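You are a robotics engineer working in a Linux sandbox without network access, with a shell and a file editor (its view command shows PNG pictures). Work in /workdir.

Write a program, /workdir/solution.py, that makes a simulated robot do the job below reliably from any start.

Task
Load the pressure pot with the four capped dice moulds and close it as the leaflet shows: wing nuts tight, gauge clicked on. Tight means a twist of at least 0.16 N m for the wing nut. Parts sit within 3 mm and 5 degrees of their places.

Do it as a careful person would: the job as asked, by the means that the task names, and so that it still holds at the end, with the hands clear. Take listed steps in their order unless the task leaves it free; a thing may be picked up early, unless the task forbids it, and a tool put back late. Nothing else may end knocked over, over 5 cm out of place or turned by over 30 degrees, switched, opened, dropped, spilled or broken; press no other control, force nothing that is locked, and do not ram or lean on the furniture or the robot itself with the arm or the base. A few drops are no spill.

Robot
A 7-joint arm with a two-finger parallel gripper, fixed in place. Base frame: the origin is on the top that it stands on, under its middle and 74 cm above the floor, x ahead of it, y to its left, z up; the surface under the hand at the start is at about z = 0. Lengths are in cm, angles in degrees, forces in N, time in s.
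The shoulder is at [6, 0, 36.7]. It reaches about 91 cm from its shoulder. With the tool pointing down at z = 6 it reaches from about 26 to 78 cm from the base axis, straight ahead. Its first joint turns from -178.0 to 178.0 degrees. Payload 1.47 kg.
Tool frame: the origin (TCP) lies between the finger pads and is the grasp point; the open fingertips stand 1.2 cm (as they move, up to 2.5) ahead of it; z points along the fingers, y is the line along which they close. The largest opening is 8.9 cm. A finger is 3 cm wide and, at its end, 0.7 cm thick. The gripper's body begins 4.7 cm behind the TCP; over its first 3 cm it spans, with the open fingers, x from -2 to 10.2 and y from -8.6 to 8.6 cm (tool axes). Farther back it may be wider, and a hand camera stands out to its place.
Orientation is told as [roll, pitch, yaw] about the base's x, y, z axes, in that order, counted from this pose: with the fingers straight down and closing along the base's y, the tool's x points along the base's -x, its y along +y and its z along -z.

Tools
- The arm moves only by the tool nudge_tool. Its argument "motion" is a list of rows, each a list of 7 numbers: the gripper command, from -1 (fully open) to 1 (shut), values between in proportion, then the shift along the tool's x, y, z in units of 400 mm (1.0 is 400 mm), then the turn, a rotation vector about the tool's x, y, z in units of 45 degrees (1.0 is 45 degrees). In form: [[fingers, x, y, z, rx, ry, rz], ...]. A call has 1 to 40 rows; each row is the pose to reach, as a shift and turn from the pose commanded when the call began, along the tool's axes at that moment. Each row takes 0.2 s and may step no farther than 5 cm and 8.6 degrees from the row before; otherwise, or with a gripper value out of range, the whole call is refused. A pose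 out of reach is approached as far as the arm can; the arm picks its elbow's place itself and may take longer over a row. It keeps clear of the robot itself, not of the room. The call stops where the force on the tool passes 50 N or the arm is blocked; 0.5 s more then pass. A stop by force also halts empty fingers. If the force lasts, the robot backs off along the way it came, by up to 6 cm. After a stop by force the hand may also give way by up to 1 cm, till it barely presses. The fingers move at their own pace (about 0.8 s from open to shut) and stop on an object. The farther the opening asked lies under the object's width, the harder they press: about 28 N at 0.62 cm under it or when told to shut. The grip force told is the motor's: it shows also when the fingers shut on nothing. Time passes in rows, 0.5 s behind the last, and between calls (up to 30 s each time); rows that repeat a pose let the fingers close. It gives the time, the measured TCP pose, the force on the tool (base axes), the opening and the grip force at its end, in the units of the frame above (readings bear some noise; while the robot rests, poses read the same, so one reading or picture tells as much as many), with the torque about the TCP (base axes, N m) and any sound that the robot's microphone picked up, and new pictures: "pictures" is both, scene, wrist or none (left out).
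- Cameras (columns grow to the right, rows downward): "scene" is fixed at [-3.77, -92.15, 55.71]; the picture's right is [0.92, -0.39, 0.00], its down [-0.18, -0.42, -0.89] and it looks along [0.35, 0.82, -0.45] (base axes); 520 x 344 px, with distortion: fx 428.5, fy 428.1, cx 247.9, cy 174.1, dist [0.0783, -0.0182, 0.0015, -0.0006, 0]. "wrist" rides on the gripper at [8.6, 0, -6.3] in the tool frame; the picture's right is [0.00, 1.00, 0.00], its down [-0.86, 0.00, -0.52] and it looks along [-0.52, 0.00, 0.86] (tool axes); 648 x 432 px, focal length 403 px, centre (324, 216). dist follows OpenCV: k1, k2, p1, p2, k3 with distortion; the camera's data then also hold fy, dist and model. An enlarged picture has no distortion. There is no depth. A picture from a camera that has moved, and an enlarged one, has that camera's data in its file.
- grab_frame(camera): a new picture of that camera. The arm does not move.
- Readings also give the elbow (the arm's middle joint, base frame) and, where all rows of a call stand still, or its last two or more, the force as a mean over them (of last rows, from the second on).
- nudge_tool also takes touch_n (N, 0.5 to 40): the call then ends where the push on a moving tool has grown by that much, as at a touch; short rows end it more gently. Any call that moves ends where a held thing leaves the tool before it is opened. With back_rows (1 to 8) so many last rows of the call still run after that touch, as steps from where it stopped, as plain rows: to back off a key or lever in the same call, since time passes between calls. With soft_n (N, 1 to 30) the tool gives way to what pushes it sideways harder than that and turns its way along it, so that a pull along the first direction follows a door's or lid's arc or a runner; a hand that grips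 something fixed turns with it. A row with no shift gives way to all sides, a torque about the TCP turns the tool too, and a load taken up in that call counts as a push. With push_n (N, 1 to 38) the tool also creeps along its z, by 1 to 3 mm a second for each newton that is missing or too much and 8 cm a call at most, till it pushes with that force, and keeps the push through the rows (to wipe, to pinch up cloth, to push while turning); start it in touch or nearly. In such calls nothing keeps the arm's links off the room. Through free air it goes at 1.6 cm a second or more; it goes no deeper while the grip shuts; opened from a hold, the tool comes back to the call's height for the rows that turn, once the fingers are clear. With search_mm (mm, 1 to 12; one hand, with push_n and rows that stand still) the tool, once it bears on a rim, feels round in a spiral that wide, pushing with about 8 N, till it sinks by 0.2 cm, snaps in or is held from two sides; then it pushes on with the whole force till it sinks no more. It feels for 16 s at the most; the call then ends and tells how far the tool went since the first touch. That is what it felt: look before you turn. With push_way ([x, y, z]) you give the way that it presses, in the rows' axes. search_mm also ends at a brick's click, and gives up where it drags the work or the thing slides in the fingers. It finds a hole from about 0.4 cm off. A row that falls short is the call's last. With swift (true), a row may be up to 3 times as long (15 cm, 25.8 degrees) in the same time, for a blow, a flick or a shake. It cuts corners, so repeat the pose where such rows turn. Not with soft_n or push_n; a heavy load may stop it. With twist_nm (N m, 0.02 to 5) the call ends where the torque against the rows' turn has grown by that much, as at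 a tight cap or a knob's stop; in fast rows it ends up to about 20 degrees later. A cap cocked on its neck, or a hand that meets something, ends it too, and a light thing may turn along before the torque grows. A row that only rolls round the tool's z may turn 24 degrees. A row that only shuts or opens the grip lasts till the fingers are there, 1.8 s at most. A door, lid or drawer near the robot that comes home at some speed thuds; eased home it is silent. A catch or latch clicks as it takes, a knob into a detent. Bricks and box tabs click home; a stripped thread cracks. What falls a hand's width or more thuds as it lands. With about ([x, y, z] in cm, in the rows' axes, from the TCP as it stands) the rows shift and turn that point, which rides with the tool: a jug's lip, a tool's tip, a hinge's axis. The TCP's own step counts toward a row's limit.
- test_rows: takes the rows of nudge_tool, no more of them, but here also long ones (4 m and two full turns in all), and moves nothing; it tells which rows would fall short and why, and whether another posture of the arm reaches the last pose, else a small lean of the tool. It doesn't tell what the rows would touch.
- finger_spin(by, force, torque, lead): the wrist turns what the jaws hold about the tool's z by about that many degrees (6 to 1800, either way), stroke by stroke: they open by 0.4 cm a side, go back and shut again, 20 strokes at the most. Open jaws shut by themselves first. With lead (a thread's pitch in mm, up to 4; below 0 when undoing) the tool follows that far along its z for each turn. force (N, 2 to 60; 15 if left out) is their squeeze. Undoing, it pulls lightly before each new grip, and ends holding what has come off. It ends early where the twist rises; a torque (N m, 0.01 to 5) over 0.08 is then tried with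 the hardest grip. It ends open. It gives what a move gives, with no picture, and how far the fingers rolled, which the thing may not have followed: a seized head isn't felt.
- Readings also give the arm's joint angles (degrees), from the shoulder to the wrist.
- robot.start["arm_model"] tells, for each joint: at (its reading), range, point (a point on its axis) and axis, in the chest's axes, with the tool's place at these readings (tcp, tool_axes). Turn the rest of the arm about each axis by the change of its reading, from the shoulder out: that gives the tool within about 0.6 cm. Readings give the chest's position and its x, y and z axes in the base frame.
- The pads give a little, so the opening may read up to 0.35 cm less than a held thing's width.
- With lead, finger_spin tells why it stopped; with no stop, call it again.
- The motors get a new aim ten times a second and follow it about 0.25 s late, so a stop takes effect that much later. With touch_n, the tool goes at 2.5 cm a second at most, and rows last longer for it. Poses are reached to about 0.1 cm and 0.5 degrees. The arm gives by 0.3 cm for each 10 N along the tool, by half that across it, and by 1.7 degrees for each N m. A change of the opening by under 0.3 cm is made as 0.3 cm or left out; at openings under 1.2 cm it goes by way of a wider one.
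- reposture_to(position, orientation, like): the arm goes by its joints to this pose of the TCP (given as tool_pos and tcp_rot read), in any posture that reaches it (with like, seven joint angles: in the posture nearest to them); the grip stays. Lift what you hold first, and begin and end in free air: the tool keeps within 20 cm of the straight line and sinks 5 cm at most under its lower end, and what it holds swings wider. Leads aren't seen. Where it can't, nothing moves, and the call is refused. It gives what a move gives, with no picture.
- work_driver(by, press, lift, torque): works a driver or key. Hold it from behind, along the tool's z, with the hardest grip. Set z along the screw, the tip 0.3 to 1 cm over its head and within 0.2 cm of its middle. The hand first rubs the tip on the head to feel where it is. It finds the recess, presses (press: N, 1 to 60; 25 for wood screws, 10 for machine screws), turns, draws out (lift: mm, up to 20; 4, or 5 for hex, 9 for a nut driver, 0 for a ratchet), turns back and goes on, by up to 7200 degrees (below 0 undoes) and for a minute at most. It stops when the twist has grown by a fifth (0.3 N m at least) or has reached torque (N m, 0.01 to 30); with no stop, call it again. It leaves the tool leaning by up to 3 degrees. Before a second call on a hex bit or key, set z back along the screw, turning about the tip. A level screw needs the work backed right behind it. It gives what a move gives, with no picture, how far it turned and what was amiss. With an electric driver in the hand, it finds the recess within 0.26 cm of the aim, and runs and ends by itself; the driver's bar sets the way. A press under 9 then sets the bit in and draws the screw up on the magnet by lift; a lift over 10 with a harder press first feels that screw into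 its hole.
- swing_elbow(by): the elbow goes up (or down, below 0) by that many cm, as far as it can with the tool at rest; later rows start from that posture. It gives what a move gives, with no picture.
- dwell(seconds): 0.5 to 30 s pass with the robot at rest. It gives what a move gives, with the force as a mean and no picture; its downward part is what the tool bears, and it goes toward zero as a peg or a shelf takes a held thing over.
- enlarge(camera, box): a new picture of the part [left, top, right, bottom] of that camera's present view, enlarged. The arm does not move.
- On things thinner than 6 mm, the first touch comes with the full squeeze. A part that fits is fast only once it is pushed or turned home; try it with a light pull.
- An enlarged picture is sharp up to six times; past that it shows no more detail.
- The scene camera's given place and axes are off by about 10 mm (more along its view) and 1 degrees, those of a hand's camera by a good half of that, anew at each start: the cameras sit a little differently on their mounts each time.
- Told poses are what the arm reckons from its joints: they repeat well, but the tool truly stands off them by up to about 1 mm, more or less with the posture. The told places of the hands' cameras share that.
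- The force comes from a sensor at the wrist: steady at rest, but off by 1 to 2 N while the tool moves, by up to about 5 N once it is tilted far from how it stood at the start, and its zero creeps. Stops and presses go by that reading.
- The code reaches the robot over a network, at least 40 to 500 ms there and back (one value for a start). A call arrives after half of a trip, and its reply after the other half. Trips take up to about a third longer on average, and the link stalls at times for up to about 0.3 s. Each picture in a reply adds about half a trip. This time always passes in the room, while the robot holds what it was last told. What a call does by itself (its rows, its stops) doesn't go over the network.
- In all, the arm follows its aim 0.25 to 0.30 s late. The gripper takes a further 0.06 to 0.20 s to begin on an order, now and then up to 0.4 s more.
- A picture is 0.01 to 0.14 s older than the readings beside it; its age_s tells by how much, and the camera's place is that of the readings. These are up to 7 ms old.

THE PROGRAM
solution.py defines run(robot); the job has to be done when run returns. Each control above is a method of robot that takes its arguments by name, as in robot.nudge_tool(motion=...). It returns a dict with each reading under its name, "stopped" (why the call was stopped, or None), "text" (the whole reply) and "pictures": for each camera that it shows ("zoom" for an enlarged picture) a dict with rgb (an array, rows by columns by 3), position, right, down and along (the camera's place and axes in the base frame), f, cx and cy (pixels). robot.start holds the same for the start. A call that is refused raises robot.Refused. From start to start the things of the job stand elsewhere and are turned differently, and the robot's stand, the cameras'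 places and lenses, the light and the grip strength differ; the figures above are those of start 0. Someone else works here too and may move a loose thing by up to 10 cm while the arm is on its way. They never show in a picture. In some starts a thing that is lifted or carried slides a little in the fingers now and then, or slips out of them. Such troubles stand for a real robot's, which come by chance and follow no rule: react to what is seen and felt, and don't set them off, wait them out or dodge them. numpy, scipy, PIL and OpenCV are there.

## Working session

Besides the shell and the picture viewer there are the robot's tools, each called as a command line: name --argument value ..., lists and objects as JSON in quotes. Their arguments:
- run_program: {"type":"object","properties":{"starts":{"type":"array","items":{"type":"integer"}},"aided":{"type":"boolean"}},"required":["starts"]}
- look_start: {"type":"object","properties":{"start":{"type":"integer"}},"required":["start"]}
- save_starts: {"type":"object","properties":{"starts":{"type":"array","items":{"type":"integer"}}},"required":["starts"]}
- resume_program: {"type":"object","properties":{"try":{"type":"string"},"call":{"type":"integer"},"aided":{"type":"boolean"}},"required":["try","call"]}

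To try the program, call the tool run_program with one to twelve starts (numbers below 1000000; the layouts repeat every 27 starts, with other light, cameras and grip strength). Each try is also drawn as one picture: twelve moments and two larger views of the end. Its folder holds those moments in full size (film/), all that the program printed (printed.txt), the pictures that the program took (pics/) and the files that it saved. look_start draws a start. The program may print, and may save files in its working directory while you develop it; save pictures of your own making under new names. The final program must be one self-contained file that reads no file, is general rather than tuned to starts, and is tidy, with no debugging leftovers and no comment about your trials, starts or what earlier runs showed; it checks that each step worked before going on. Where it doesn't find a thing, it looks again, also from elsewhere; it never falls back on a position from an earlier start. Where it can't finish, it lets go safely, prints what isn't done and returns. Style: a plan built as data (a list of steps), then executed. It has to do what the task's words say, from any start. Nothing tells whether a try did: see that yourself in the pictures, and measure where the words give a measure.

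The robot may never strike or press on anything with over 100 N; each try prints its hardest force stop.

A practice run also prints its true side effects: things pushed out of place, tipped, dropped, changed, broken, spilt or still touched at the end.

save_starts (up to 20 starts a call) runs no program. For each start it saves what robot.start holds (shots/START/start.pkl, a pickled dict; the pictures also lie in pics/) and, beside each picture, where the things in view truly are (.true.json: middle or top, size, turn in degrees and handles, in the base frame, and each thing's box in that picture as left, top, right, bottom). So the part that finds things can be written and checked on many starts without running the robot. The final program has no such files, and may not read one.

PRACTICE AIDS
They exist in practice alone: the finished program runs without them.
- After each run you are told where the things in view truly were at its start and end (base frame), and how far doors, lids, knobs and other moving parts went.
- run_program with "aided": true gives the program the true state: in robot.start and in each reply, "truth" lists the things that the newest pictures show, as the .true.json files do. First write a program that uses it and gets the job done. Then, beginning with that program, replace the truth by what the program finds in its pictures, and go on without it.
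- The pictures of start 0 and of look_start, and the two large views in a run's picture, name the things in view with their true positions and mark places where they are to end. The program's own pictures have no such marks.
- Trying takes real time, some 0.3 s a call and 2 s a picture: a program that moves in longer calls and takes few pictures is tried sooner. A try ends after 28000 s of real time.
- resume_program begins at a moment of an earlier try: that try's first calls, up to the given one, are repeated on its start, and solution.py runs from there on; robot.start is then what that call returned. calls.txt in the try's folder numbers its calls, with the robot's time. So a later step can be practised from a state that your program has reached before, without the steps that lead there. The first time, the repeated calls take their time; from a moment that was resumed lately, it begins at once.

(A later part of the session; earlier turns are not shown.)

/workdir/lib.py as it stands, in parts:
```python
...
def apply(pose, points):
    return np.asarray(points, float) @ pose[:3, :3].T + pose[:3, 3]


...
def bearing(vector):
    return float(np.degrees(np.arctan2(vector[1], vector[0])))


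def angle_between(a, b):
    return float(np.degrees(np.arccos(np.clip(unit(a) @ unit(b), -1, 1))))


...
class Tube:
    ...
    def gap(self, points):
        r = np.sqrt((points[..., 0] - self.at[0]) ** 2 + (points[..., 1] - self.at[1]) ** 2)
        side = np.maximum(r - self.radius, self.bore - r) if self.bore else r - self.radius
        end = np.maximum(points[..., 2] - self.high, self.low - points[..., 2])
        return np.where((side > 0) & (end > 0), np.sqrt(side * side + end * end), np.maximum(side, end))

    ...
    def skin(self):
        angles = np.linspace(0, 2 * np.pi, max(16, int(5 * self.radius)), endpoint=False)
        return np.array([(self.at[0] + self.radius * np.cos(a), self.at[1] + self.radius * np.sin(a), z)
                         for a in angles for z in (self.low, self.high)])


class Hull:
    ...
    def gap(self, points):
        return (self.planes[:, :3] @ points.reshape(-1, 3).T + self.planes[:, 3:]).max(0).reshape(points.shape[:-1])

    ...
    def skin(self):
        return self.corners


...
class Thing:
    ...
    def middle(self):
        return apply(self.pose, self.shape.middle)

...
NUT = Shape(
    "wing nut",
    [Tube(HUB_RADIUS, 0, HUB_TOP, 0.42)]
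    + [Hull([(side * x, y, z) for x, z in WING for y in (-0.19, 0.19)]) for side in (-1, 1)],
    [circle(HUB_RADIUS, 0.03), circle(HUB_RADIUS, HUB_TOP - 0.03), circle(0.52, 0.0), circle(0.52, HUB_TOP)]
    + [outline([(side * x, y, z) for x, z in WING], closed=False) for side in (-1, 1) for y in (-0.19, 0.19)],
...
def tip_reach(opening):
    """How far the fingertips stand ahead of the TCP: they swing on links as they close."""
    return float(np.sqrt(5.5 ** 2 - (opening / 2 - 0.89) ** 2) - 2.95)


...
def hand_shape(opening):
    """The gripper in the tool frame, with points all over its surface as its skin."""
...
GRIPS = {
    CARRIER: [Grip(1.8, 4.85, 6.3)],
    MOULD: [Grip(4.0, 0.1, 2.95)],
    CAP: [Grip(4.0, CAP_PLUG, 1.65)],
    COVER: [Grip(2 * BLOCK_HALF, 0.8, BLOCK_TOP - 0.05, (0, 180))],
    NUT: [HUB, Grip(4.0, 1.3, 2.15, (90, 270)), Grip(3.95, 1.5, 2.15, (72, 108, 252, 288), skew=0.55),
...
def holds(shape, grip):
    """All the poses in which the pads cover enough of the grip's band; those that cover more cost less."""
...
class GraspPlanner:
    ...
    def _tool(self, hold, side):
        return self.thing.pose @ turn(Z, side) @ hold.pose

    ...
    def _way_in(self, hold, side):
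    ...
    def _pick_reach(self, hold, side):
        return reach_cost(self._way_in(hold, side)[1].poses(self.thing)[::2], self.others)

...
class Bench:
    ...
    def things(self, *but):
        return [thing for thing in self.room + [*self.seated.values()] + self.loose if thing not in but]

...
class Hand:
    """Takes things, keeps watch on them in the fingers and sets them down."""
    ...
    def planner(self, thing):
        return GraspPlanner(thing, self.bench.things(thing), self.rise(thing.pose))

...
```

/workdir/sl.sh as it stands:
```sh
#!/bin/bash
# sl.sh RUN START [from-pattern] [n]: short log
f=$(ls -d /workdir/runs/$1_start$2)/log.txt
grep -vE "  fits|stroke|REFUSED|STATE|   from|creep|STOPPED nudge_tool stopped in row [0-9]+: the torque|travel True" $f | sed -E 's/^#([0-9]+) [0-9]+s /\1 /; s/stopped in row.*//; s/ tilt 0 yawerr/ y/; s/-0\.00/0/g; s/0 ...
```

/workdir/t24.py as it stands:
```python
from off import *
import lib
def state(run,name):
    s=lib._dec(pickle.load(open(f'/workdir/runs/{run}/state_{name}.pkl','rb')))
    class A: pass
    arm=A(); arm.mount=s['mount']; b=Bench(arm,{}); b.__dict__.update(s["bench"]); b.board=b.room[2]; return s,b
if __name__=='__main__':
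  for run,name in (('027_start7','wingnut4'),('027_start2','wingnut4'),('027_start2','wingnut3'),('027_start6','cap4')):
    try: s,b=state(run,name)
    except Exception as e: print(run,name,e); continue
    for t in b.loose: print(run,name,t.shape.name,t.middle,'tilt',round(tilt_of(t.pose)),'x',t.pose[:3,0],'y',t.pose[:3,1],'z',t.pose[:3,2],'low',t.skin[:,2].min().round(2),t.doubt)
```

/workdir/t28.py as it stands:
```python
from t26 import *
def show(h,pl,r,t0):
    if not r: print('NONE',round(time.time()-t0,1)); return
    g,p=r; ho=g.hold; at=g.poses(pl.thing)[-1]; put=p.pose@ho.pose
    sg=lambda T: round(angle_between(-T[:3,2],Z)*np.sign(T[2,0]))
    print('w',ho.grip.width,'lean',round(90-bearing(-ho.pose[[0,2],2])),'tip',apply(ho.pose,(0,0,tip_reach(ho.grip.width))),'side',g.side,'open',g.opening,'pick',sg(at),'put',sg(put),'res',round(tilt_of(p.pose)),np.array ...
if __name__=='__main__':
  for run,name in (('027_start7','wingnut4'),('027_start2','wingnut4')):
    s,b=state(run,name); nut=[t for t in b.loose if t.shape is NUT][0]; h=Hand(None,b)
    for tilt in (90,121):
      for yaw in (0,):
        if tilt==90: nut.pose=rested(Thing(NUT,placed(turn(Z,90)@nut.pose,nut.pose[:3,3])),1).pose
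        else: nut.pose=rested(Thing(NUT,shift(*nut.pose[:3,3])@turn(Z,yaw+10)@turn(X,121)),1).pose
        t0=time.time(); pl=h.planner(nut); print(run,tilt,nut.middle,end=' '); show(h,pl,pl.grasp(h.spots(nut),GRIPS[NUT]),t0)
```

run_program --starts '[26,0,1,2,6,7,8,21,22,23,24,12]' --aided true

```text
start 26: the program ran to its end; ended at 2771 s after 1526 calls; force stops 0; side effects: none; picture: runs/032_start26/film.png
truly, at the start (base frame, cm): mould carrier middle [22.5, 41.0, 4.2], turned -90.0 degrees; mould cap middle [36.9, 61.8, 1.9], turned 96.0 degrees; dice mould middle [18.5, 52.1, 2.5], turned 90.0 degrees; mould cap middle [35.5, 53.8, 1.9], turned -73.0 degrees; dice mould middle [26.0, 59.5, 2.5], turned 90.0 degrees; mould cap middle [46.7, 51.5, 1.9], turned 80.0 degrees; dice mould middle [32.1, 68.8, 1.5], turned 172.0 degrees; mould cap middle [44.8, 40.4, 1.9], turned 59.0 degrees; pot cover middle [41.2, -18.2, 3.5], turned -109.0 degrees; wing nut middle [9.1, -15.2, 1.1], turned -39.0 degrees; wing nut middle [25.0, 2.0, 2.1], turned -62.0 degrees; wing nut middle [23.4, -25.9, 0.7], turned 15.0 degrees; pressure gauge middle [41.6, 27.6, 2.9], turned -2.0 degrees; pressure pot middle [26.5, 20.0, 6.0], turned -90.0 degrees; pot leaflet middle [59.1, 19.8, 13.3], turned -88.0 degrees; blue carrying board middle [30.0, 20.0, 0.5], turned -90.0 degrees
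truly, at the end (base frame, cm): pot cover middle [26.6, 20.0, 11.3], turned -90.0 degrees; wing nut middle [20.2, 13.7, 10.5], turned -137.0 degrees; wing nut middle [20.1, 26.4, 10.5], turned 3.0 degrees; wing nut middle [32.9, 13.7, 10.5], turned -172.0 degrees; wing nut middle [32.9, 26.4, 10.5], turned 10.0 degrees; pressure gauge middle [26.6, 20.0, 14.3], turned -94.0 degrees; pressure pot middle [26.5, 20.0, 6.0], turned -90.0 degrees; blue carrying board middle [30.0, 20.0, 0.5], turned -90.0 degrees; pot leaflet middle [59.1, 19.8, 13.3], turned -88.0 degrees
wing nut 2: there is no way to it
wing nut 2: it has slipped out of the fingers
wing nut 2: it has slipped out of the fingers
wing nut 3: it has slipped out of the fingers
wing nut 4: it has slipped out of the fingers
gauge: its dial is askew
The pot is loaded and closed.

start 0: the program ran to its end; ended at 2543 s after 1167 calls; force stops 0; side effects: none; picture: runs/032_start0/film.png
truly, at the start (base frame, cm): mould carrier middle [22.5, 21.0, 4.2], turned -90.0 degrees; dice mould middle [18.5, 39.5, 2.5], turned 90.0 degrees; mould cap middle [37.5, 39.5, 1.9], turned 90.0 degrees; dice mould middle [18.5, 32.1, 2.5], turned 90.0 degrees; mould cap middle [33.7, 46.9, 0.9], turned 66.0 degrees; dice mould middle [26.0, 39.5, 2.5], turned 90.0 degrees; mould cap middle [44.7, 34.1, 1.9], turned -40.0 degrees; dice mould middle [28.2, 33.4, 2.5], turned 135.0 degrees; mould cap middle [41.1, 2.6, 1.9], turned -138.0 degrees; pot cover middle [42.8, -37.9, 3.5], turned 91.0 degrees; wing nut middle [9.1, -14.2, 1.1], turned 66.0 degrees; wing nut middle [24.7, -34.6, 2.1], turned -49.0 degrees; wing nut middle [8.3, -26.2, 1.1], turned 103.0 degrees; wing nut middle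 [20.4, -42.9, 2.1], turned -58.0 degrees; pressure gauge middle [33.6, -17.0, 2.9], turned 106.0 degrees; pressure pot middle [26.5, 0.0, 6.0], turned -90.0 degrees
truly, at the end (base frame, cm): pot cover middle [26.5, 0.2, 11.3], turned -90.0 degrees; wing nut middle [20.1, -6.3, 10.5], turned -158.0 degrees; wing nut middle [20.1, 6.5, 10.5], turned -104.0 degrees; wing nut middle [32.8, 6.5, 10.5], turned -89.0 degrees; wing nut middle [32.9, -6.3, 10.5], turned 8.0 degrees; pressure gauge middle [26.5, 0.2, 14.3], turned -90.0 degrees; pressure pot middle [26.5, 0.1, 6.0], turned -90.0 degrees; blue carrying board middle [30.0, 0.1, 0.5], turned -90.0 degrees; pot leaflet middle [59.4, 3.4, 13.3], turned -89.0 degrees
cap 2: it does not sit in its place
wing nut 3: it is no longer where it was
The pot is loaded and closed.

start 1: the program ran to its end; ended at 1977 s after 1055 calls; force stops 0; side effects: none; picture: runs/032_start1/film.png
truly, at the start (base frame, cm): mould carrier middle [22.5, 1.0, 4.2], turned -90.0 degrees; dice mould middle [18.5, 19.5, 2.5], turned 90.0 degrees; mould cap middle [35.0, 26.3, 0.9], turned 134.0 degrees; dice mould middle [18.5, 12.1, 2.5], turned 90.0 degrees; mould cap middle [33.8, 9.9, 1.9], turned 18.0 degrees; dice mould middle [30.0, 18.1, 2.5], turned 74.0 degrees; mould cap middle [43.6, 16.2, 1.9], turned -152.0 degrees; dice mould middle [26.0, 12.1, 2.5], turned 90.0 degrees; mould cap middle [42.6, -6.9, 1.9], turned 17.0 degrees; pot cover middle [37.5, -57.5, 3.5], turned -35.0 degrees; wing nut middle [11.4, -41.1, 1.1], turned -107.0 degrees; wing nut middle [9.7, -35.3, 1.1], turned -47.0 degrees; wing nut middle [25.1, -33.8, 2.1], turned 16.0 degrees; wing nut middle [15.4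, -61.5, 2.1], turned -124.0 degrees; pressure gauge middle [41.7, -17.4, 2.9], turned 86.0 degrees; pressure pot middle [26.5, -20.0, 6.0], turned -90.0 degrees
truly, at the end (base frame, cm): pot cover middle [26.5, -20.0, 11.3], turned -90.0 degrees; wing nut middle [20.2, -26.4, 10.5], turned 108.0 degrees; wing nut middle [20.1, -13.7, 10.5], turned -136.0 degrees; wing nut middle [32.8, -13.6, 10.5], turned 41.0 degrees; wing nut middle [32.9, -26.3, 10.5], turned -170.0 degrees; pressure gauge middle [26.5, -20.0, 14.3], turned -91.0 degrees; pressure pot middle [26.5, -20.0, 6.0], turned -90.0 degrees; blue carrying board middle [30.0, -20.0, 0.5], turned -90.0 degrees; pot leaflet middle [58.5, -20.0, 13.3], turned -90.0 degrees
carrier: the jaws did not close on it
The pot is loaded and closed.

start 2: the program ran to its end; ended at 2434 s after 1172 calls; force stops 0; side effects: none; picture: runs/032_start2/film.png
truly, at the start (base frame, cm): mould carrier middle [22.5, 11.0, 4.2], turned -90.0 degrees; dice mould middle [18.5, 29.5, 2.5], turned 90.0 degrees; mould cap middle [34.0, 32.6, 1.9], turned -169.0 degrees; dice mould middle [18.5, 22.1, 2.5], turned 90.0 degrees; mould cap middle [34.7, 21.4, 1.9], turned 30.0 degrees; dice mould middle [38.5, 39.2, 1.5], turned 150.0 degrees; mould cap middle [45.4, 33.4, 1.9], turned 6.0 degrees; dice mould middle [26.0, 22.1, 2.5], turned 90.0 degrees; mould cap middle [44.8, -19.0, 1.9], turned 81.0 degrees; pot cover middle [39.6, -48.0, 3.5], turned -42.0 degrees; wing nut middle [11.3, -43.9, 1.1], turned -82.0 degrees; wing nut middle [9.3, -30.2, 1.1], turned 137.0 degrees; wing nut middle [15.0, -30.3, 2.1], turned -75.0 degrees; wing nut middle [19.3, -56.6, 0.7], turned -4.0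 degrees; pressure gauge middle [43.7, -8.5, 2.9], turned 34.0 degrees; pressure pot middle [26.5, -10.0, 6.0], turned -90.0 degrees
truly, at the end (base frame, cm): pot cover middle [26.6, -9.9, 11.3], turned -90.0 degrees; wing nut middle [32.9, -3.6, 10.5], turned -141.0 degrees; wing nut middle [20.2, -3.5, 10.5], turned -68.0 degrees; wing nut middle [32.9, -16.3, 10.5], turned 19.0 degrees; wing nut middle [20.1, -16.2, 10.5], turned -151.0 degrees; pressure gauge middle [26.6, -9.9, 14.3], turned -89.0 degrees; pressure pot middle [26.5, -9.9, 6.0], turned -90.0 degrees; blue carrying board middle [30.0, -9.9, 0.5], turned -90.0 degrees; pot leaflet middle [59.1, -6.2, 13.3], turned -91.0 degrees
The pot is loaded and closed.

start 6: the program ran to its end; ended at 1841 s after 1063 calls; force stops 0; side effects: none; picture: runs/032_start6/film.png
truly, at the start (base frame, cm): mould carrier middle [22.5, 11.0, 4.2], turned -90.0 degrees; dice mould middle [18.5, 29.5, 2.5], turned 90.0 degrees; mould cap middle [34.0, 31.7, 1.9], turned -113.0 degrees; dice mould middle [18.5, 22.1, 2.5], turned 90.0 degrees; mould cap middle [34.5, 23.7, 1.9], turned -16.0 degrees; dice mould middle [26.0, 29.5, 2.5], turned 90.0 degrees; mould cap middle [48.5, 20.3, 1.3], turned -3.0 degrees; dice mould middle [26.6, 23.1, 2.5], turned 59.0 degrees; mould cap middle [42.2, -4.3, 1.9], turned 125.0 degrees; pot cover middle [38.9, -49.6, 3.5], turned -150.0 degrees; wing nut middle [15.4, -31.5, 2.1], turned 65.0 degrees; wing nut middle [8.2, -37.2, 1.1], turned -104.0 degrees; wing nut middle [8.6, -23.9, 1.1], turned -102.0 degrees; wing nut middle [11.7, -52.1, 1.2], turned -143.0 degrees; pressure gauge middle [27.2, -27.1, 2.9], turned -171.0 degrees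; pressure pot middle [26.5, -10.0, 6.0], turned -90.0 degrees
truly, at the end (base frame, cm): pot cover middle [26.5, -10.0, 11.3], turned -90.0 degrees; wing nut middle [32.8, -16.3, 10.5], turned 162.0 degrees; wing nut middle [32.9, -3.6, 10.5], turned 153.0 degrees; wing nut middle [20.2, -3.5, 10.5], turned -60.0 degrees; wing nut middle [20.1, -16.3, 10.5], turned 33.0 degrees; pressure gauge middle [26.5, -10.0, 14.3], turned -89.0 degrees; pressure pot middle [26.5, -9.9, 6.0], turned -90.0 degrees; blue carrying board middle [30.0, -10.0, 0.5], turned -90.0 degrees; pot leaflet middle [58.5, -10.0, 13.3], turned -90.0 degrees
gauge: it has not snapped in
The pot is loaded and closed.

start 7: the program ran to its end; ended at 2602 s after 1200 calls; force stops 0; side effects: none; picture: runs/032_start7/film.png
truly, at the start (base frame, cm): mould carrier middle [22.5, 21.0, 4.2], turned -90.0 degrees; dice mould middle [18.5, 39.5, 2.5], turned 90.0 degrees; mould cap middle [35.7, 33.8, 1.9], turned -170.0 degrees; dice mould middle [18.5, 32.1, 2.5], turned 90.0 degrees; mould cap middle [32.1, 39.5, 1.9], turned 87.0 degrees; dice mould middle [35.5, 48.5, 1.5], turned -35.0 degrees; mould cap middle [46.8, 39.2, 1.9], turned -112.0 degrees; dice mould middle [26.9, 33.4, 2.5], turned 176.0 degrees; mould cap middle [41.9, 11.0, 1.9], turned 138.0 degrees; pot cover middle [36.4, -40.9, 3.5], turned 96.0 degrees; wing nut middle [23.7, -18.9, 2.1], turned 57.0 degrees; wing nut middle [11.2, -30.9, 1.1], turned 167.0 degrees; wing nut middle [10.9, -18.7, 1.1], turned -156.0 degrees; wing nut middle [37.9, -25.2, 2.1], turned 163.0 degrees; pressure gauge middle [35.1, -16.4, 2.9], turned 52.0 degrees; pot leaflet middle [58.5, -1.7, 13.3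], turned -90.0 degrees
truly, at the end (base frame, cm): pot cover middle [26.6, 0.1, 11.3], turned -90.0 degrees; wing nut middle [20.1, -6.3, 10.5], turned -157.0 degrees; wing nut middle [32.9, 6.3, 10.5], turned 9.0 degrees; wing nut middle [32.9, -6.4, 10.5], turned -29.0 degrees; wing nut middle [20.2, 6.4, 10.5], turned 72.0 degrees; pressure gauge middle [26.6, 0.1, 14.3], turned -89.0 degrees; pressure pot middle [26.5, 0.0, 6.0], turned -90.0 degrees; blue carrying board middle [30.1, 0.0, 0.5], turned -90.0 degrees; pot leaflet middle [58.5, -1.7, 13.3], turned -90.0 degrees
carrier: it is no longer where it was
mould 1: it has slipped out of the fingers
The pot is loaded and closed.

start 8: the program ran to its end; ended at 3591 s after 1649 calls; force stops 0; side effects: none; picture: runs/032_start8/film.png
truly, at the start (base frame, cm): mould carrier middle [37.8, 6.0, 4.2], turned -135.0 degrees; mould cap middle [63.8, 14.7, 1.1], turned -77.0 degrees; dice mould middle [42.9, 16.7, 2.5], turned 45.0 degrees; mould cap middle [56.3, 3.2, 1.9], turned 45.0 degrees; dice mould middle [53.4, 16.6, 2.5], turned 45.0 degrees; mould cap middle [64.6, -0.8, 1.9], turned 23.0 degrees; dice mould middle [48.2, 11.4, 2.5], turned 45.0 degrees; mould cap middle [44.1, -6.4, 1.9], turned 170.0 degrees; pot cover middle [11.9, -34.1, 3.5], turned 135.0 degrees; wing nut middle [-6.7, -22.2, 1.1], turned -44.0 degrees; wing nut middle [-13.6, -27.7, 1.1], turned -127.0 degrees; wing nut middle [0.2, -22.1, 2.1], turned 5.0 degrees; wing nut middle [-7.6, -36.2, 2.1], turned -144.0 degrees; pressure gauge middle [37.2, -22.8, 2.9], turned 112.0 degrees; pressure pot middle [25.8, -11.7, 6.0], turned -135.0 degrees; pot leaflet middle [47.5, -36.1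, 13.3], turned -134.0 degrees
truly, at the end (base frame, cm): pot cover middle [25.8, -11.5, 11.3], turned -135.0 degrees; wing nut middle [-3.9, -13.4, 1.1], turned -41.0 degrees; wing nut middle [25.8, -20.6, 10.5], turned 70.0 degrees; wing nut middle [25.8, -2.6, 10.5], turned 36.0 degrees; pressure gauge middle [37.2, -22.8, 2.9], turned 112.0 degrees; pressure pot middle [25.8, -11.6, 6.0], turned -135.0 degrees; blue carrying board middle [28.3, -14.1, 0.5], turned -135.0 degrees
wing nut 2: it is no longer where it was
wing nut 4: no wing nut is in sight
wing nut 4: there is no way to grasp it
wing nut 4: there is no way to grasp it
wing nut 4: there is no way to grasp it
wing nut 4: there is no way to grasp it
wing nut 4: there is no way to grasp it
wing nut 4: there is no way to grasp it
wing nut 4: there is no way to grasp it
wing nut 4: there is no way to grasp it
wing nut 4: there is no way to grasp it
wing nut 4: there is no way to grasp it
wing nut 4: there is no way to grasp it
Not done: wing nut 4, gauge.

start 21: the program ran to its end; ended at 2297 s after 1141 calls; force stops 0; side effects: none; picture: runs/032_start21/film.png
truly, at the start (base frame, cm): mould carrier middle [22.5, 11.0, 4.2], turned -90.0 degrees; mould cap middle [37.5, 29.5, 1.9], turned 90.0 degrees; dice mould middle [18.5, 22.1, 2.5], turned 90.0 degrees; mould cap middle [37.5, 22.1, 1.9], turned 90.0 degrees; dice mould middle [28.6, 25.2, 2.5], turned 47.0 degrees; mould cap middle [41.9, 13.7, 1.9], turned -102.0 degrees; dice mould middle [36.3, 37.7, 1.5], turned -136.0 degrees; mould cap middle [42.4, -0.8, 1.9], turned -174.0 degrees; pot cover middle [38.6, -49.5, 3.5], turned -171.0 degrees; wing nut middle [10.9, -44.0, 1.1], turned -118.0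 degrees; wing nut middle [11.5, -34.8, 1.1], turned 80.0 degrees; wing nut middle [21.0, -43.6, 2.1], turned -154.0 degrees; wing nut middle [41.3, -32.8, 2.1], turned -13.0 degrees; pressure gauge middle [44.5, -10.6, 2.9], turned 30.0 degrees; pot leaflet middle [58.5, -10.0, 13.3], turned -90.0 degrees; pressure pot middle [26.5, -10.0, 6.0], turned -90.0 degrees
truly, at the end (base frame, cm): pot cover middle [26.6, -10.0, 11.3], turned -90.0 degrees; wing nut middle [20.2, -16.3, 10.5], turned 21.0 degrees; wing nut middle [32.9, -3.6, 10.5], turned -53.0 degrees; wing nut middle [32.9, -16.3, 10.5], turned 124.0 degrees; wing nut middle [20.2, -3.6, 10.5], turned 122.0 degrees; pressure gauge middle [26.6, -10.0, 14.3], turned -89.0 degrees; pressure pot middle [26.5, -10.0, 6.0], turned -90.0 degrees; blue carrying board middle [30.0, -10.0, 0.5], turned -90.0 degrees; pot leaflet middle [58.5, -10.0, 13.3], turned -90.0 degrees
cap 2: it is no longer where it was
wing nut 1: it has slipped out of the fingers
The pot is loaded and closed.

start 22: the program ran to its end; ended at 2131 s after 1065 calls; force stops 0; side effects: none; picture: runs/032_start22/film.png
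truly, at the start (base frame, cm): mould carrier middle [22.5, 11.0, 4.2], turned -90.0 degrees; dice mould middle [18.5, 29.5, 2.5], turned 90.0 degrees; mould cap middle [37.6, 38.9, 0.9], turned 126.0 degrees; dice mould middle [18.5, 22.1, 2.5], turned 90.0 degrees; mould cap middle [36.3, 22.4, 1.9], turned 44.0 degrees; dice mould middle [31.8, 29.2, 2.5], turned 105.0 degrees; mould cap middle [44.9, 33.6, 1.9], turned -115.0 degrees; dice mould middle [34.5, 15.8, 2.5], turned -11.0 degrees; mould cap middle [44.0, 5.9, 1.9], turned -14.0 degrees; pot cover middle [37.2, -51.3, 3.5], turned -69.0 degrees; wing nut middle [15.2, -27.0, 2.1], turned 52.0 degrees; wing nut middle [8.8, -34.3, 1.1], turned 30.0 degrees; wing nut middle [16.7, -40.3, 2.1], turned -161.0 degrees; wing nut middle [30.0, -32.7, 2.1], turned 90.0 degrees; pressure gauge middle [43.9, -14.6, 2.9], turned 50.0 degrees; teal t-shirt middle [30.7, 56.8, 4.6], its own corners (two of the hem, then the upper outer ends) [[31.2, 59.6, 4.6], [21.4, 55.8, 0.1], [29.0, 59.4, 0.1], [38.0, 44.9, 0.1]], the middle of its top edge [29.5, 53.9, 0.7], 12% lying open
truly, at the end (base frame, cm): pot cover middle [26.6, -10.0, 11.3], turned -90.0 degrees; wing nut middle [32.9, -16.4, 10.5], turned -81.0 degrees; wing nut middle [20.1, -16.3, 10.5], turned -135.0 degrees; wing nut middle [32.9, -3.7, 10.5], turned 169.0 degrees; wing nut middle [20.2, -3.6, 10.5], turned -52.0 degrees; pressure gauge middle [26.6, -10.0, 14.3], turned -90.0 degrees; pressure pot middle [26.5, -10.0, 6.0], turned -90.0 degrees; blue carrying board middle [30.0, -10.0, 0.5], turned -90.0 degrees; pot leaflet middle [58.8, -10.6, 13.3], turned -92.0 degrees
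carrier: it has slipped out of the fingers
mould 1: it is no longer where it was
The pot is loaded and closed.

start 23: the program ran to its end; ended at 2171 s after 1248 calls; force stops 0; side effects: none; picture: runs/032_start23/film.png
truly, at the start (base frame, cm): mould carrier middle [22.5, 31.0, 4.2], turned -90.0 degrees; dice mould middle [18.5, 49.5, 2.5], turned 90.0 degrees; mould cap middle [33.6, 59.4, 0.9], turned 131.0 degrees; dice mould middle [18.5, 42.1, 2.5], turned 90.0 degrees; mould cap middle [37.8, 50.2, 1.9], turned -41.0 degrees; dice mould middle [33.8, 35.6, 2.5], turned -41.0 degrees; mould cap middle [46.1, 46.8, 1.9], turned 70.0 degrees; dice mould middle [25.5, 44.2, 2.5], turned -108.0 degrees; mould cap middle [44.3, 29.3, 1.9], turned 171.0 degrees; pot cover middle [38.3, -32.3, 3.5], turned -8.0 degrees; pot leaflet middle [59.4, 7.5, 13.3], turned -90.0 degrees; pressure pot middle [26.5, 10.0, 6.0], turned -90.0 degrees; blue carrying board middle [30.0, 10.0, 0.5], turned -90.0 degrees
truly, at the end (base frame, cm): pot cover middle [26.5, 10.0, 11.3], turned -90.0 degrees; wing nut middle [32.8, 16.4, 10.5], turned -107.0 degrees; wing nut middle [20.1, 16.4, 10.5], turned 119.0 degrees; wing nut middle [32.9, 3.7, 10.5], turned 123.0 degrees; wing nut middle [20.1, 3.6, 10.5], turned -29.0 degrees; pressure gauge middle [26.5, 10.0, 14.3], turned -91.0 degrees; pressure pot middle [26.5, 10.0, 6.0], turned -90.0 degrees; blue carrying board middle [30.0, 10.0, 0.5], turned -90.0 degrees; pot leaflet middle [59.4, 7.5, 13.3], turned -90.0 degrees
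carrier: it is no longer where it was
gauge: it has not snapped in
The pot is loaded and closed.

start 24: the program ran to its end; ended at 1696 s after 950 calls; force stops 0; side effects: none; picture: runs/032_start24/film.png
truly, at the start (base frame, cm): mould carrier middle [22.5, 11.0, 4.2], turned -90.0 degrees; dice mould middle [18.5, 29.5, 2.5], turned 90.0 degrees; mould cap middle [37.5, 29.5, 1.9], turned 90.0 degrees; dice mould middle [18.5, 22.1, 2.5], turned 90.0 degrees; mould cap middle [37.5, 22.1, 1.9], turned 90.0 degrees; dice mould middle [26.0, 29.5, 2.5], turned 90.0 degrees; mould cap middle [46.1, 23.2, 1.9], turned -73.0 degrees; dice mould middle [30.5, 23.7, 2.5], turned -87.0 degrees; mould cap middle [40.4, 2.4, 1.9], turned -179.0 degrees; pot cover middle [33.2, -48.9, 3.5], turned -175.0 degrees; wing nut middle [16.6, -25.2, 2.1], turned -121.0 degrees; wing nut middle [9.3, -28.8, 1.1], turned 81.0 degrees; wing nut middle [17.6, -36.7, 2.1], turned -151.0 degrees; wing nut middle [26.2, -27.1, 2.1], turned -120.0 degrees; pressure gauge middle [42.8, -9.7, 2.9], turned -2.0 degrees
truly, at the end (base frame, cm): pot cover middle [26.4, -10.0, 11.3], turned -89.0 degrees; wing nut middle [33.0, -16.3, 10.5], turned 144.0 degrees; wing nut middle [20.3, -16.5, 10.5], turned -124.0 degrees; wing nut middle [32.8, -3.5, 10.5], turned -24.0 degrees; wing nut middle [20.0, -3.8, 10.5], turned -61.0 degrees; pressure gauge middle [26.4, -10.0, 14.3], turned -89.0 degrees; pressure pot middle [26.5, -10.0, 6.0], turned -89.0 degrees; blue carrying board middle [30.0, -10.0, 0.5], turned -90.0 degrees; pot leaflet middle [58.6, -13.8, 13.3], turned -90.0 degrees
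The pot is loaded and closed.

start 12: the program ran to its end; ended at 1866 s after 969 calls; force stops 0; side effects: none; picture: runs/032_start12/film.png
truly, at the start (base frame, cm): mould carrier middle [22.5, 11.0, 4.2], turned -90.0 degrees; dice mould middle [18.5, 29.5, 2.5], turned 90.0 degrees; mould cap middle [38.3, 35.2, 1.4], turned -138.0 degrees; dice mould middle [18.5, 22.1, 2.5], turned 90.0 degrees; mould cap middle [36.9, 20.1, 1.9], turned -42.0 degrees; dice mould middle [26.0, 29.5, 2.5], turned 90.0 degrees; mould cap middle [40.8, 13.9, 1.9], turned -178.0 degrees; dice mould middle [26.0, 22.1, 2.5], turned 90.0 degrees; mould cap middle [42.0, -3.9, 1.9], turned -166.0 degrees; pot cover middle [39.8, -47.3, 3.5], turned 104.0 degrees; wing nut middle [19.2, -42.0, 2.1], turned -19.0 degrees; wing nut middle [17.8, -47.0, 2.1], turned -162.0 degrees; wing nut middle [10.0, -47.4, 1.1], turned 129.0 degrees; wing nut middle [17.7, -52.3, 2.1], turned 75.0 degrees; pressure gauge middle [43.2, -11.0, 2.9], turned 24.0 degrees; pressure pot middle [26.5, -10.0, 6.0], turned -90.0 degrees
truly, at the end (base frame, cm): pot cover middle [26.5, -10.0, 11.3], turned -90.0 degrees; wing nut middle [32.9, -16.3, 10.5], turned -10.0 degrees; wing nut middle [20.1, -16.3, 10.5], turned 38.0 degrees; wing nut middle [32.9, -3.6, 10.5], turned 163.0 degrees; wing nut middle [20.1, -3.6, 10.5], turned -59.0 degrees; pressure gauge middle [26.5, -10.0, 14.3], turned -89.0 degrees; pressure pot middle [26.5, -10.0, 6.0], turned -90.0 degrees; blue carrying board middle [30.0, -10.0, 0.5], turned -90.0 degrees; pot leaflet middle [58.8, -9.8, 13.3], turned -89.0 degrees
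The pot is loaded and closed.
```

```bash
cd /workdir; ./sl.sh 032 26 "===== gauge" 60 170; ./sl.sh 032 8 "===== wing nut 3" 200 200 | grep -v "^[0-9]* pot\|in hand\|gripped\|hover\|pull\|down\|base" | head -60
```

```text
1374 ===== gauge
1382 inspect gauge 2 [41.57 27.62 2.90] tilt 0 score .74 | err [-.03 .02 0] y 2.00
1388 hover [.04 -.04 0] .64 | err [.01 -.02 0] y 0
1394 grip 4.35 24.40 [-1.11 1.23 -.10] [0 .03 .03]
1395 gripped [-.09 -.01 .06] [-.03 .12 .06] .66 | err [-.01 -.02 0] y 0
1403 in hand [.01 .02 -.03] [-.05 .28 .36] .74 | err [-.03 -.01 .04] y .30
1404 base [-.12 .04 0] .66 | err [-.04 0 -.05] y .20
1409 down [0 0] [.06 0 .01] [-.67 -1.28 3.79]
1410 in hand [.02 0 -.03] [-.03 .16 .14] .73 | err [.01 .01 .01] y .80
1411 face -.40 | err [.01 .01 .01] y .80
1412 SOUND heard: snap
1412 click [-7.50 -5.10 19.80] [-.03 .04 -.50] snap None
1415 pull True [0 0 0] [-.60 .90 0]
1425 check gauge [-.15 .06 -.08] [3.41 2.15 -.44] .63 | err [.03 .05 -.08] y 1.83
1425 dial | err [.15 .12 -.08] y -138.24
1425 TROUBLE gauge its dial is askew
1432 pot [26.63 19.93 8.80] -90.07 .67 moved [-.06 -.03] -.27 mount [.30 .21 -1.46] [-.24 .19 .20] | err [.03 -.07 -.05] y -.07
1439 check gauge [-.08 -.02 -.11] [.79 -.24 -.45] .69 | err [-.01 .02 -.11] y 1.47
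1445 hover [-.03 -.12 0] .81 | err [-.02 -.10 -.11] y 1.48
1451 grip 4.40 27.10 [-1.01 1.06 -.15] [0 -.01 .01]
1452 gripped [.02 -.02 -.05] [.04 .55 -.27] .65 | err [-.01 -.09 -.11] y 1.50
1453 in hand [0 0 0] [.01 -.04 -.06] .66 | err [-.01 -.09 -.11] y 1.50
1454 face -1.43 | err [-.01 -.09 -.11] y .50
1455 click [-8.10 -3.90 21.40] [.01 .08 -.31] None None
1458 pull True [0 -.01 0] [.40 2.90 -.30]
1468 check gauge [-.07 -.01 -.04] [.60 .61 -.35] .81 | err [0 -.02 -.04] y 1.58
1468 EXPERIMENT
1475 check gauge [-.08 -.04 -.04] [-.12 .66 -.35] .80 | err [-.01 -.01 -.04] y 1.58
1480 hover [-.01 -.05 0] .80 | err [-.02 -.04 -.04] y 1.58
1486 grip 4.40 27.80 [.89 .26 -.19] [-.02 0 .03]
1487 gripped [-.05 -.02 .01] [.07 .71 -.67] .68 | err [-.01 -.04 -.04] y 1.30
1489 turned None .07 0 | err [-.02 -.03 -.04] y 13.58
1498 check gauge [-.08 -.04 -.01] [-.09 .76 -.35] .79 | err [-.01 -.01 -.01] y 13.58
1503 hover [.01 -.06 0] .79 | err [-.01 -.05 -.01] y 13.58
1507 grip 4.32 22.30 [-2.09 -.07 .71] [.04 0 .03]
1508 gripped [-.02 -.02 .02] [-.02 .93 .16] .68 | err [-.01 -.05 -.01] y 13.60
1509 in hand [0 0 0] [-.01 -.01 .16] .66 | err [-.01 -.05 -.01] y 13.60
1510 face -13.33 | err [-.01 -.05 -.01] y .60
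1512 faced .08 | err [.03 -.07 0] y 3.93
1513 click [-7.30 -2.60 17.80] [0 .09 -.39] None None
1516 pull True [0 0 0] [-.60 1.50 -.40]
1526 check gauge [-.07 -.01 -.01] [.62 .54 9.45] .79 | err [0 -.01 -.02] y 13.39
1526 END cpu 545.15 MB 261
804 ===== wing nut 3
812 inspect wing nut 2 [-13.59 -27.72 1.10] tilt 0 score .68 | err [.01 -.02 0] y -.13
825 grip 1.68 21.80 [.82 -.09 -.07] [-.06 .06 -.05]
890 check wing nut 3 [0 -.04 -.08] [-.75 1.55 79.62] .87 | err [-.04 .07 -.06] y -.36
890 ===== wing nut 4
936 survey [('gau', 37, -23, .65), ('win', 4, -14, .26), ('win', 14, -4, .24), ('win', 9, -56, .24)]
948 inspect wing nut 2 [4.67 -16.60 6.31] tilt 85.81 score .28 | err [8.57 -3.20 5.21] y 14.24
975 inspect wing nut 2 [10.47 -8.94 -2.44] tilt 108.07 score .33 | err [14.37 4.46 -3.54] y -81.86
983 inspect wing nut 2 [9.08 -56.03 1.79] tilt 95.82 score .29 | err [-16.72 -35.43 -8.71] y 53.17
1002 inspect wing nut 2 [23.84 -5.70 9.95] tilt 90.10 score .35 | err [-1.96 -3.10 -.55] y 7.92
1008 inspect wing nut 2 [17.64 -10.97 10.58] tilt 94.46 score .36 | err [-8.16 -8.37 .08] y -36.84
1053 survey [('gau', 37, -23, .7), ('win', 12, -12, .25), ('win', -14, -33, .25), ('win', 70, 5, .23)]
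1059 inspect wing nut 2 [13.24 -10.46 3.31] tilt 119.73 score .25 | err [-12.56 -7.86 -7.19] y 36.85
1066 inspect wing nut 2 [-13.97 -32.83 1.10] tilt 0 score .17 | err [-10.07 -19.43 0] y -75.12
1074 inspect wing nut 2 [70.40 5.08 1.10] tilt 0 score .20 | err [35.60 16.78 -9.40] y -44.45
1074 TROUBLE wing nut 4 no wing nut is in sight
1132 survey [('gau', 37, -23, .63), ('win', 4, -14, .27), ('win', 14, -4, .26), ('win', 70, 5, .25)]
1138 inspect wing nut 2 [4.97 -17.23 6.85] tilt 47.24 score .29 | err [8.87 -3.83 5.75] y 63.37
1148 inspect wing nut 2 [14.10 -6.62 .73] tilt 121.00 score .21 | err [-11.70 -4.02 -9.77] y 77.35
1156 inspect wing nut 2 [70.35 5.65 -.69] tilt 83.08 score .58 | err [35.55 17.35 -11.19] y 13.99
1157 TROUBLE wing nut 4 there is no way to grasp it
1174 inspect wing nut 2 [71.33 5.54 2.83] tilt 75.66 score .22 | err [36.53 17.24 -7.67] y -11.89
1220 survey [('gau', 37, -23, .69), ('win', 12, -12, .33)]
1226 inspect wing nut 2 [12.71 -9.35 2.57] tilt 122.77 score .28 | err [-13.09 -6.75 -7.93] y 31.99
1245 inspect wing nut 2 [25.44 -2.81 9.74] tilt 9.30 score .38 | err [-.36 -.21 -.76] y 5.55
1251 inspect wing nut 2 [17.93 -10.88 10.72] tilt 92.33 score .35 | err [-7.87 -8.28 .22] y -41.96
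1310 survey [('gau', 37, -23, .64), ('win', 9, -56, .24), ('win', 47, 28, .22), ('win', 12, -13, .22)]
1317 inspect wing nut 2 [9.43 -56.34 1.10] tilt 0 score .17 | err [-16.37 -35.74 -9.40] y -43.53
1325 inspect wing nut 2 [47.23 27.58 .07] tilt 88.61 score .57 | err [21.43 30.18 -10.43] y -84.22
1326 TROUBLE wing nut 4 there is no way to grasp it
1371 survey [('gau', 37, -23, .69), ('win', -3, -14, .33), ('win', 2, -15, .29)]
1379 inspect wing nut 2 [-3.94 -13.33 1.10] tilt 0 score .77 | err [-.04 .07 0] y -.35
1380 TROUBLE wing nut 4 there is no way to grasp it
1399 inspect wing nut 2 [3.34 -13.55 1.80] tilt 51.68 score .26 | err [7.24 -.15 .70] y 35.19
1407 inspect wing nut 2 [-3.93 -13.36 1.10] tilt 0 score .76 | err [-.03 .04 0] y -1.02
1408 TROUBLE wing nut 4 there is no way to grasp it
1435 inspect wing nut 2 [-3.93 -13.35 1.10] tilt 0 score .75 | err [-.03 .05 0] y -.57
1436 TROUBLE wing nut 4 there is no way to grasp it
1454 inspect wing nut 2 [-3.94 -13.36 1.10] tilt 0 score .77 | err [-.04 .04 0] y -.58
1455 TROUBLE wing nut 4 there is no way to grasp it
1499 survey [('gau', 37, -23, .62), ('win', 10, 20, .35), ('win', -3, -14, .32)]
1507 inspect wing nut 2 [10.22 20.20 3.51] tilt 54.17 score .12 | err [-15.58 22.80 -6.99] y -24.78
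1514 inspect wing nut 2 [-3.94 -13.34 1.10] tilt 0 score .75 | err [-.04 .06 0] y -.18
1515 TROUBLE wing nut 4 there is no way to grasp it
1546 inspect wing nut 2 [-3.95 -13.35 1.10] tilt 0 score .75 | err [-.05 .05 0] y -.64
1547 TROUBLE wing nut 4 there is no way to grasp it
1565 inspect wing nut 2 [-3.93 -13.36 1.10] tilt 0 score .77 | err [-.03 .04 0] y -.79
1566 TROUBLE wing nut 4 there is no way to grasp it
1584 inspect wing nut 2 [-3.93 -13.35 1.10] tilt 0 score .77 | err [-.03 .05 0] y -.47
1585 TROUBLE wing nut 4 there is no way to grasp it
1640 survey [('gau', 37, -23, .7), ('win', -3, -14, .34), ('win', 12, -13, .31)]
1648 inspect wing nut 2 [-3.93 -13.34 1.10] tilt 0 score .76 | err [-.03 .06 0] y -.13
1649 TROUBLE wing nut 4 there is no way to grasp it
1649 END cpu 1024.54 MB 263
```

```bash
cd /workdir && cat t26.py | head -30; cat > t45.py <<'E'
from t40 import *
s,b=state('032_start8','wingnut4'); h=Hand(None,b)
nut=[t for t in b.loose if t.shape is NUT and abs(t.middle[0]+3.9)<.5][0]; print(nut.middle,bearing(nut.pose[:3,0]),[(t.shape.name,t.middle.round(1)) for t in b.things()])
pl=h.planner(nut)
for grip in GRIPS[NUT]:
    res=[]
    for hold in holds(NUT,grip):
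        for side in grip.sides:
            at=pl._tool(hold,side)
            if at[2,2]>-0.3: continue
            sh=hand_shape(round(grip.width,1)); pts=apply(at,sh.skin); sl=0.035*(tip_reach(grip.width)-sh.skin[:,2])
            g=[(float((t.gap(pts)-sl).min()),t.shape.name) for t in pl.solid]
            res.append((min(g),side,round(angle_between(-at[:3,2],Z)*np.sign(at[2,0])),hold))
    res.sort(key=lambda r:-r[0][0]); print(grip.width,grip.aside)
    for r in res[:4]: print('  ',r[:3],pl._way_in(r[3],r[1])[0], pl._pick_reach(r[3],r[1]) if pl._way_in(r[3],r[1])[1] else None)
E
python t45.py
```

```text
from t24 import *
import collections
def why(pl,places,grips,lean=180):
    C=collections.Counter(); ok=[]
    for hold in (h for g in grips for h in holds(pl.thing.shape,g) if angle_between(-h.pose[:3,2],Z)<lean):
        re=[p for p in places if (p.pose@hold.pose)[2,2]<-.3]
        for side in hold.grip.sides:
            at=pl._tool(hold,side)
            if at[2,2]>=-.3: continue
            a=pl._shut_cost(hold,side)
            if a==np.inf: C['shut']+=1; continue
            if pl._way_in(hold,side)[0]==np.inf: C['way']+=1; continue
            if pl._pick_reach(hold,side)==np.inf: C['reach']+=1; continue
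            C['pick ok']+=1; ok.append((hold,side,re))
    print(C); return ok
if __name__=='__main__':
    s,b=state('027_start6','cap4'); cap=[t for t in b.loose if t.shape is CAP][0]
    print(b.board.pose[:3,3],bearing(b.board.pose[:3,0]),b.board.shape.skin.max(0),[(t.shape.name,t.doubt) for t in b.room])
    h=Hand(None,b); pl=h.planner(cap)
    ok=why(pl,h.spots(cap),GRIPS[CAP],45)
    for hold in holds(CAP,GRIPS[CAP][0]):
        if angle_between(-hold.pose[:3,2],Z)<31:
            for side in (0,):
                at=pl._tool(hold,side); sh=hand_at(at,4.0).shape; pts=apply(at,sh.skin); sl=0.035*(tip_reach(4)-sh.skin[:,2])
                print(round(90-bearing(-hold.pose[[0,2],2])),apply(hold.pose,(0,0,tip_reach(4))),{t.shape.name:round(float((t.gap(pts)-sl).min()),2) for t in pl.solid if (t.gap(pts)-sl).min()<1})
[ -3.93 -13.34   1.1 ] 138.87372816093594 [('table', array([0., 0., 0.])), ("robot's stand", array([ 0.,  0., 60.])), ('board', array([ 28.2, -14.1,   0.5])), ('leaflet', array([ 40.1, -26. ,  14. ])), ('wall', array([ 40.1, -26. ,  75. ])), ('cloth', array([71.7, 32.5,  7. ])), ('pot', array([ 25.8, -11.5,   5.9])), ('carrier', array([ 25.9, -11.5,   5. ])), ('mould', array([ 26. , -15.8,   3.7])), ('mould', array([ 30.4, -11.4,   3.7])), ('mould', array([25.7, -7. ,  3.7])), ('mould', array([ 21.2, -11.4,   3.7])), ('cap', array([ 25.9, -15.9,   5.5])), ('cap', array([ 30.4, -11.4,   5.5])), ('cap', array([25.6, -7. ,  5.5])), ('cap', array([ 21.3, -11.5,   5.5])), ('cover', array([ 25.8, -11.5,  11.2])), ('wing nut', array([ 25.8, -20.6,  10.4])), ('wing nut', array([25.7, -2.5, 10.4])), ('wing nut', array([ 34.7, -11.4,  10.4])), ('gauge', array([ 37.2, -22.8,   2.9])), ('wing nut', array([ 12.4, -13. ,   2.1])), ('wing nut', array([ -3.9, -13.3,   1.1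]))]
1.68 0.0
   ((-1.0598425689969735, "robot's stand"), 180, 70) inf 0.0948955699454842
   ((-1.2098425689969614, "robot's stand"), 180, 70) inf 0.0920604768677099
   ((-1.3291371931518927, "robot's stand"), 180, 70) inf 0.08361288915654652
   ((-1.3291371987764389, "robot's stand"), 180, 70) inf 0.08641913305455284
4.0 0.0
   ((-0.5910061333367517, 'table'), 90, 70) inf 0.2595611140327736
   ((-0.7410061333367391, 'table'), 90, 70) inf 0.26218495765179284
   ((-0.78903676757785, "robot's stand"), 90, 70) inf 0.25043800760577484
   ((-0.8836785262360789, "robot's stand"), 90, 60) inf 0.15917985898114495
3.95 0.0
   ((-0.242535821834804, 'board'), 108, 70) inf 0.19381343157561792
   ((-0.2705433384862675, 'board'), 108, 70) inf 0.19422373766464995
   ((-0.28250519193521473, "robot's stand"), 108, 70) inf 0.1912179914766322
   ((-0.3098664403735859, "robot's stand"), 108, 70) inf 0.19162912839974322
0.38 -1.5
   ((-1.7248471911898635, "robot's stand"), 0, -40) inf 0.0
   ((-1.8043898416655555, "robot's stand"), 0, -50) inf 0.0
   ((-1.8067935841289295, "robot's stand"), 0, 0) inf None
   ((-1.8067944202667108, "robot's stand"), 180, 0) inf None
0.38 1.5
   ((-0.8680030991665273, 'board'), 180, 70) inf 0.09218863066508665
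   ((-1.01998472367922, 'table'), 180, 70) inf 0.09784259633947956
   ((-1.0439718600068604, "robot's stand"), 180, 60) inf 0.0021140369094381217
   ((-1.0439718712559563, "robot's stand"), 180, 60) inf 0.007173652698337807
```

```bash
cd /workdir && ./sl.sh 032 0 "===== cap 2" 36 170; echo; ./sl.sh 032 1 "inspect carrier" 12 170; echo; grep -h "travel False" runs/032_*/log.txt | cut -c1-120; for s in 26 0 1 2 6 7 8 21 22 23 24 12; do echo "$s: $(grep -c SLID runs/032_start$s/log.txt) $(grep -h 'face' runs/032_start$s/log.txt | sed -E 's/^#[0-9]+ [0-9]+s //; s/\| err.*yawerr/e/' | tr '\n' ';')"; done
```

```text
372 ===== cap 2
380 inspect cap 2 [41.06 2.61 1.90] tilt 0 score .70 | err [-.04 .01 0] y 0
388 hover [0 .02 0] .79 | err [-.04 .03 0] y 0
394 grip 3.80 23.90 [.65 -.44 .10] [-.03 .05 -.02]
395 gripped [.11 -.01 -.04] [-.01 3.02 .35] .09 | err [-.01 -.03 -.01] tilt 1 yawerr 0
403 in hand [-.37 .03 .28] [.29 -4.49 2.87] .67 | err [.03 -.03 0] tilt 1 yawerr 0
403 SLID | err [.27 .26 -.26] tilt 1 yawerr 0
404 base [0 .04 0] .70 | err [-.10 -.02 0] y -.54
410 down [0 0] [.03 -.02 .16] [-.60 .03 3.17]
418 check cap 2 [.27 -.21 .29] [-6.16 -7.79 -.57] .60 | err [-.01 -.01 -.12] tilt 11 yawerr 0
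427 check cap 2 [.18 -.22 .32] [-5.90 -.91 -.41] .45 | err [-.03 -.03 -.08] tilt 11 yawerr 0
427 TROUBLE cap 2 it does not sit in its place
436 pot [26.48 .08 1.00] -89.97 .76 moved [.05 0] -.06 mount [-.26 .16 .55] [-.19 -.86 -.05] | err [-.01 .08 -.05] y .03
443 inspect cap 2 [29.47 3.20 5.94] tilt 11.67 score .78 | err [-.03 0 -.06] tilt 11 yawerr 0
449 hover [.03 -.01 0] .76 | err [0 -.01 -.06] tilt 11 yawerr 0
455 grip 3.80 26.50 [.46 -.71 .10] [.06 -.01 -.04]
456 gripped [-.22 .01 .15] [-.01 -.83 1.44] .66 | err [0 .01 -.07] tilt 12 yawerr 0
465 in hand [-.05 .02 .05] [0 -.35 -.16] .63 | err [.01 .08 -.05] y 0
466 base [-.06 .07 0] .71 | err [-.01 0 0] y -.60
472 down [0 0] [.03 -.06 -.06] [-.37 .21 3.16]
481 check cap 2 [-.04 -.04 -.01] [.59 .02 -.03] .69 | err [0 .07 -.01] y 0
481 ===== cap 3
488 inspect cap 2 [37.49 39.54 1.90] tilt 0 score .82 | err [-.01 .04 0] y 0
494 hover [0 -.03 0] .82 | err [-.01 .01 0] y 0
497 grip 3.84 26.50 [.54 -.40 .31] [0 -.03 .03]
498 gripped [-.25 -.01 .19] [-.03 -1.68 -.65] .68 | err [-.03 -.01 0] y 0
512 in hand [-.03 .01 .05] [-.01 -.42 -.51] .59 | err [-.08 .08 -.04] y 0
513 base [-.04 .03 0] .72 | err [-.04 0 0] y -.85
519 down [0 0] [.06 -.02 0] [-.25 .91 3.68]
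527 check cap 3 [-.03 .02 -.05] [.47 .59 -.01] .68 | err [.01 .10 -.05] y 0
527 ===== cap 4
535 inspect cap 2 [33.67 46.95 .90] tilt 0 score .64 | err [-.03 .05 0] y 0
540 hover [.01 -.02 0] .62 | err [-.02 .03 0] y 0
543 grip 3.84 26.40 [.43 -.45 .38] [-.01 .02 -.01]
544 gripped [-.27 -.01 .22] [.07 -1.56 1.66] .73 | err [0 .05 0] y 0
558 in hand [.08 0 .03] [.07 .23 1.62] .60 | err [-.04 -.01 .05] y 0

63 inspect carrier 2 [22.52 .99 4.20] tilt 0 score .58 | err [.02 -.01 0] y -.25
69 SHORT row 1, 2 (row 1: the arm would meet the robot's body; short by 2.5 cm and .0 degrees; no clear posture reaches the last pose from here; it does with the tool tur
77 SHORT row 1, 2 (row 1: the arm would meet the robot's body; short by 2.6 cm and .0 degrees; no clear posture reaches the last pose from here; it does with the tool tur
83 SHORT row 1, 2 (row 1: the arm would meet the robot's body; short by 2.4 cm and .0 degrees; no clear posture reaches the last pose from here; it does with the tool tur
87 hover [-.07 -.01 0] .52 | err [-.05 -.02 0] y -.35
93 grip 1.01 0 [0 -.02 .23] [.05 .01 4.99]
94 TROUBLE carrier the jaws did not close on it
101 pot [26.50 -19.97 1.00] -90.01 .84 moved [-.01 0] -.10 mount [.54 -.20 -.22] [-.46 .09 .04] | err [0 .03 -.05] y -.01
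109 inspect carrier 2 [22.61 1.06 4.20] tilt 0 score .56 | err [.11 .06 0] y -.51
116 hover [-.12 -.08 0] .53 | err [-.01 -.02 0] y -.16
122 grip 1.76 19.50 [.32 .10 .21] [.05 -.03 -.03]
123 gripped [-.01 .01 .06] [-.01 -.77 .26] .50 | err [-.03 -.02 0] y 0

#228 558s   travel False 3 [-34, 10, 79, 160, 126, -14, 54] [27, 12, 11]
#652 1686s   travel False 3 [40, 52, -88, 171, 90, 50, -46] [12, -23, 10]
#666 1717s   travel False 4 [-121, 10, 62, 163, 118, -15, -90] [10, -22, 10]
#694 1739s   travel False 2 [-127, 10, 67, 163, 117, -12, -99] [11, -23, 9]
#614 1602s   travel False 2 [-64, 95, 94, 160, 72, -87, -36] [37, 8, 14]
#175 473s   travel False 2 [30, -14, 66, 164, 64, -8, -71] [16, 36, 20]
26: 2 face -0.40 e 0.80;face -1.43 e 0.50;face -13.33 e 0.60;faced 0.08 e 3.93;
0: 1 face -0.79 e -0.90;
1: 2 face 1.16 e 1.30;
2: 2 face -0.03 e -1.20;
6: 1 face -0.02 e 0.20;face -3.57 e -0.35;faced 0.02 e -0.78;face 0.40 e -1.10;
7: 1 face 0.65 e 0.20;
8: 1 
21: 2 face 5.03 e -0.70;faced -0.04 e -0.73;
22: 4 face -1.42 e -0.50;
23: 2 face -1.11 e 0.10;face -1.48 e -0.27;face -1.52 e 0.10;
24: 0 face 0.57 e 0.60;
12: 0 face 0.89 e 0.60;
```

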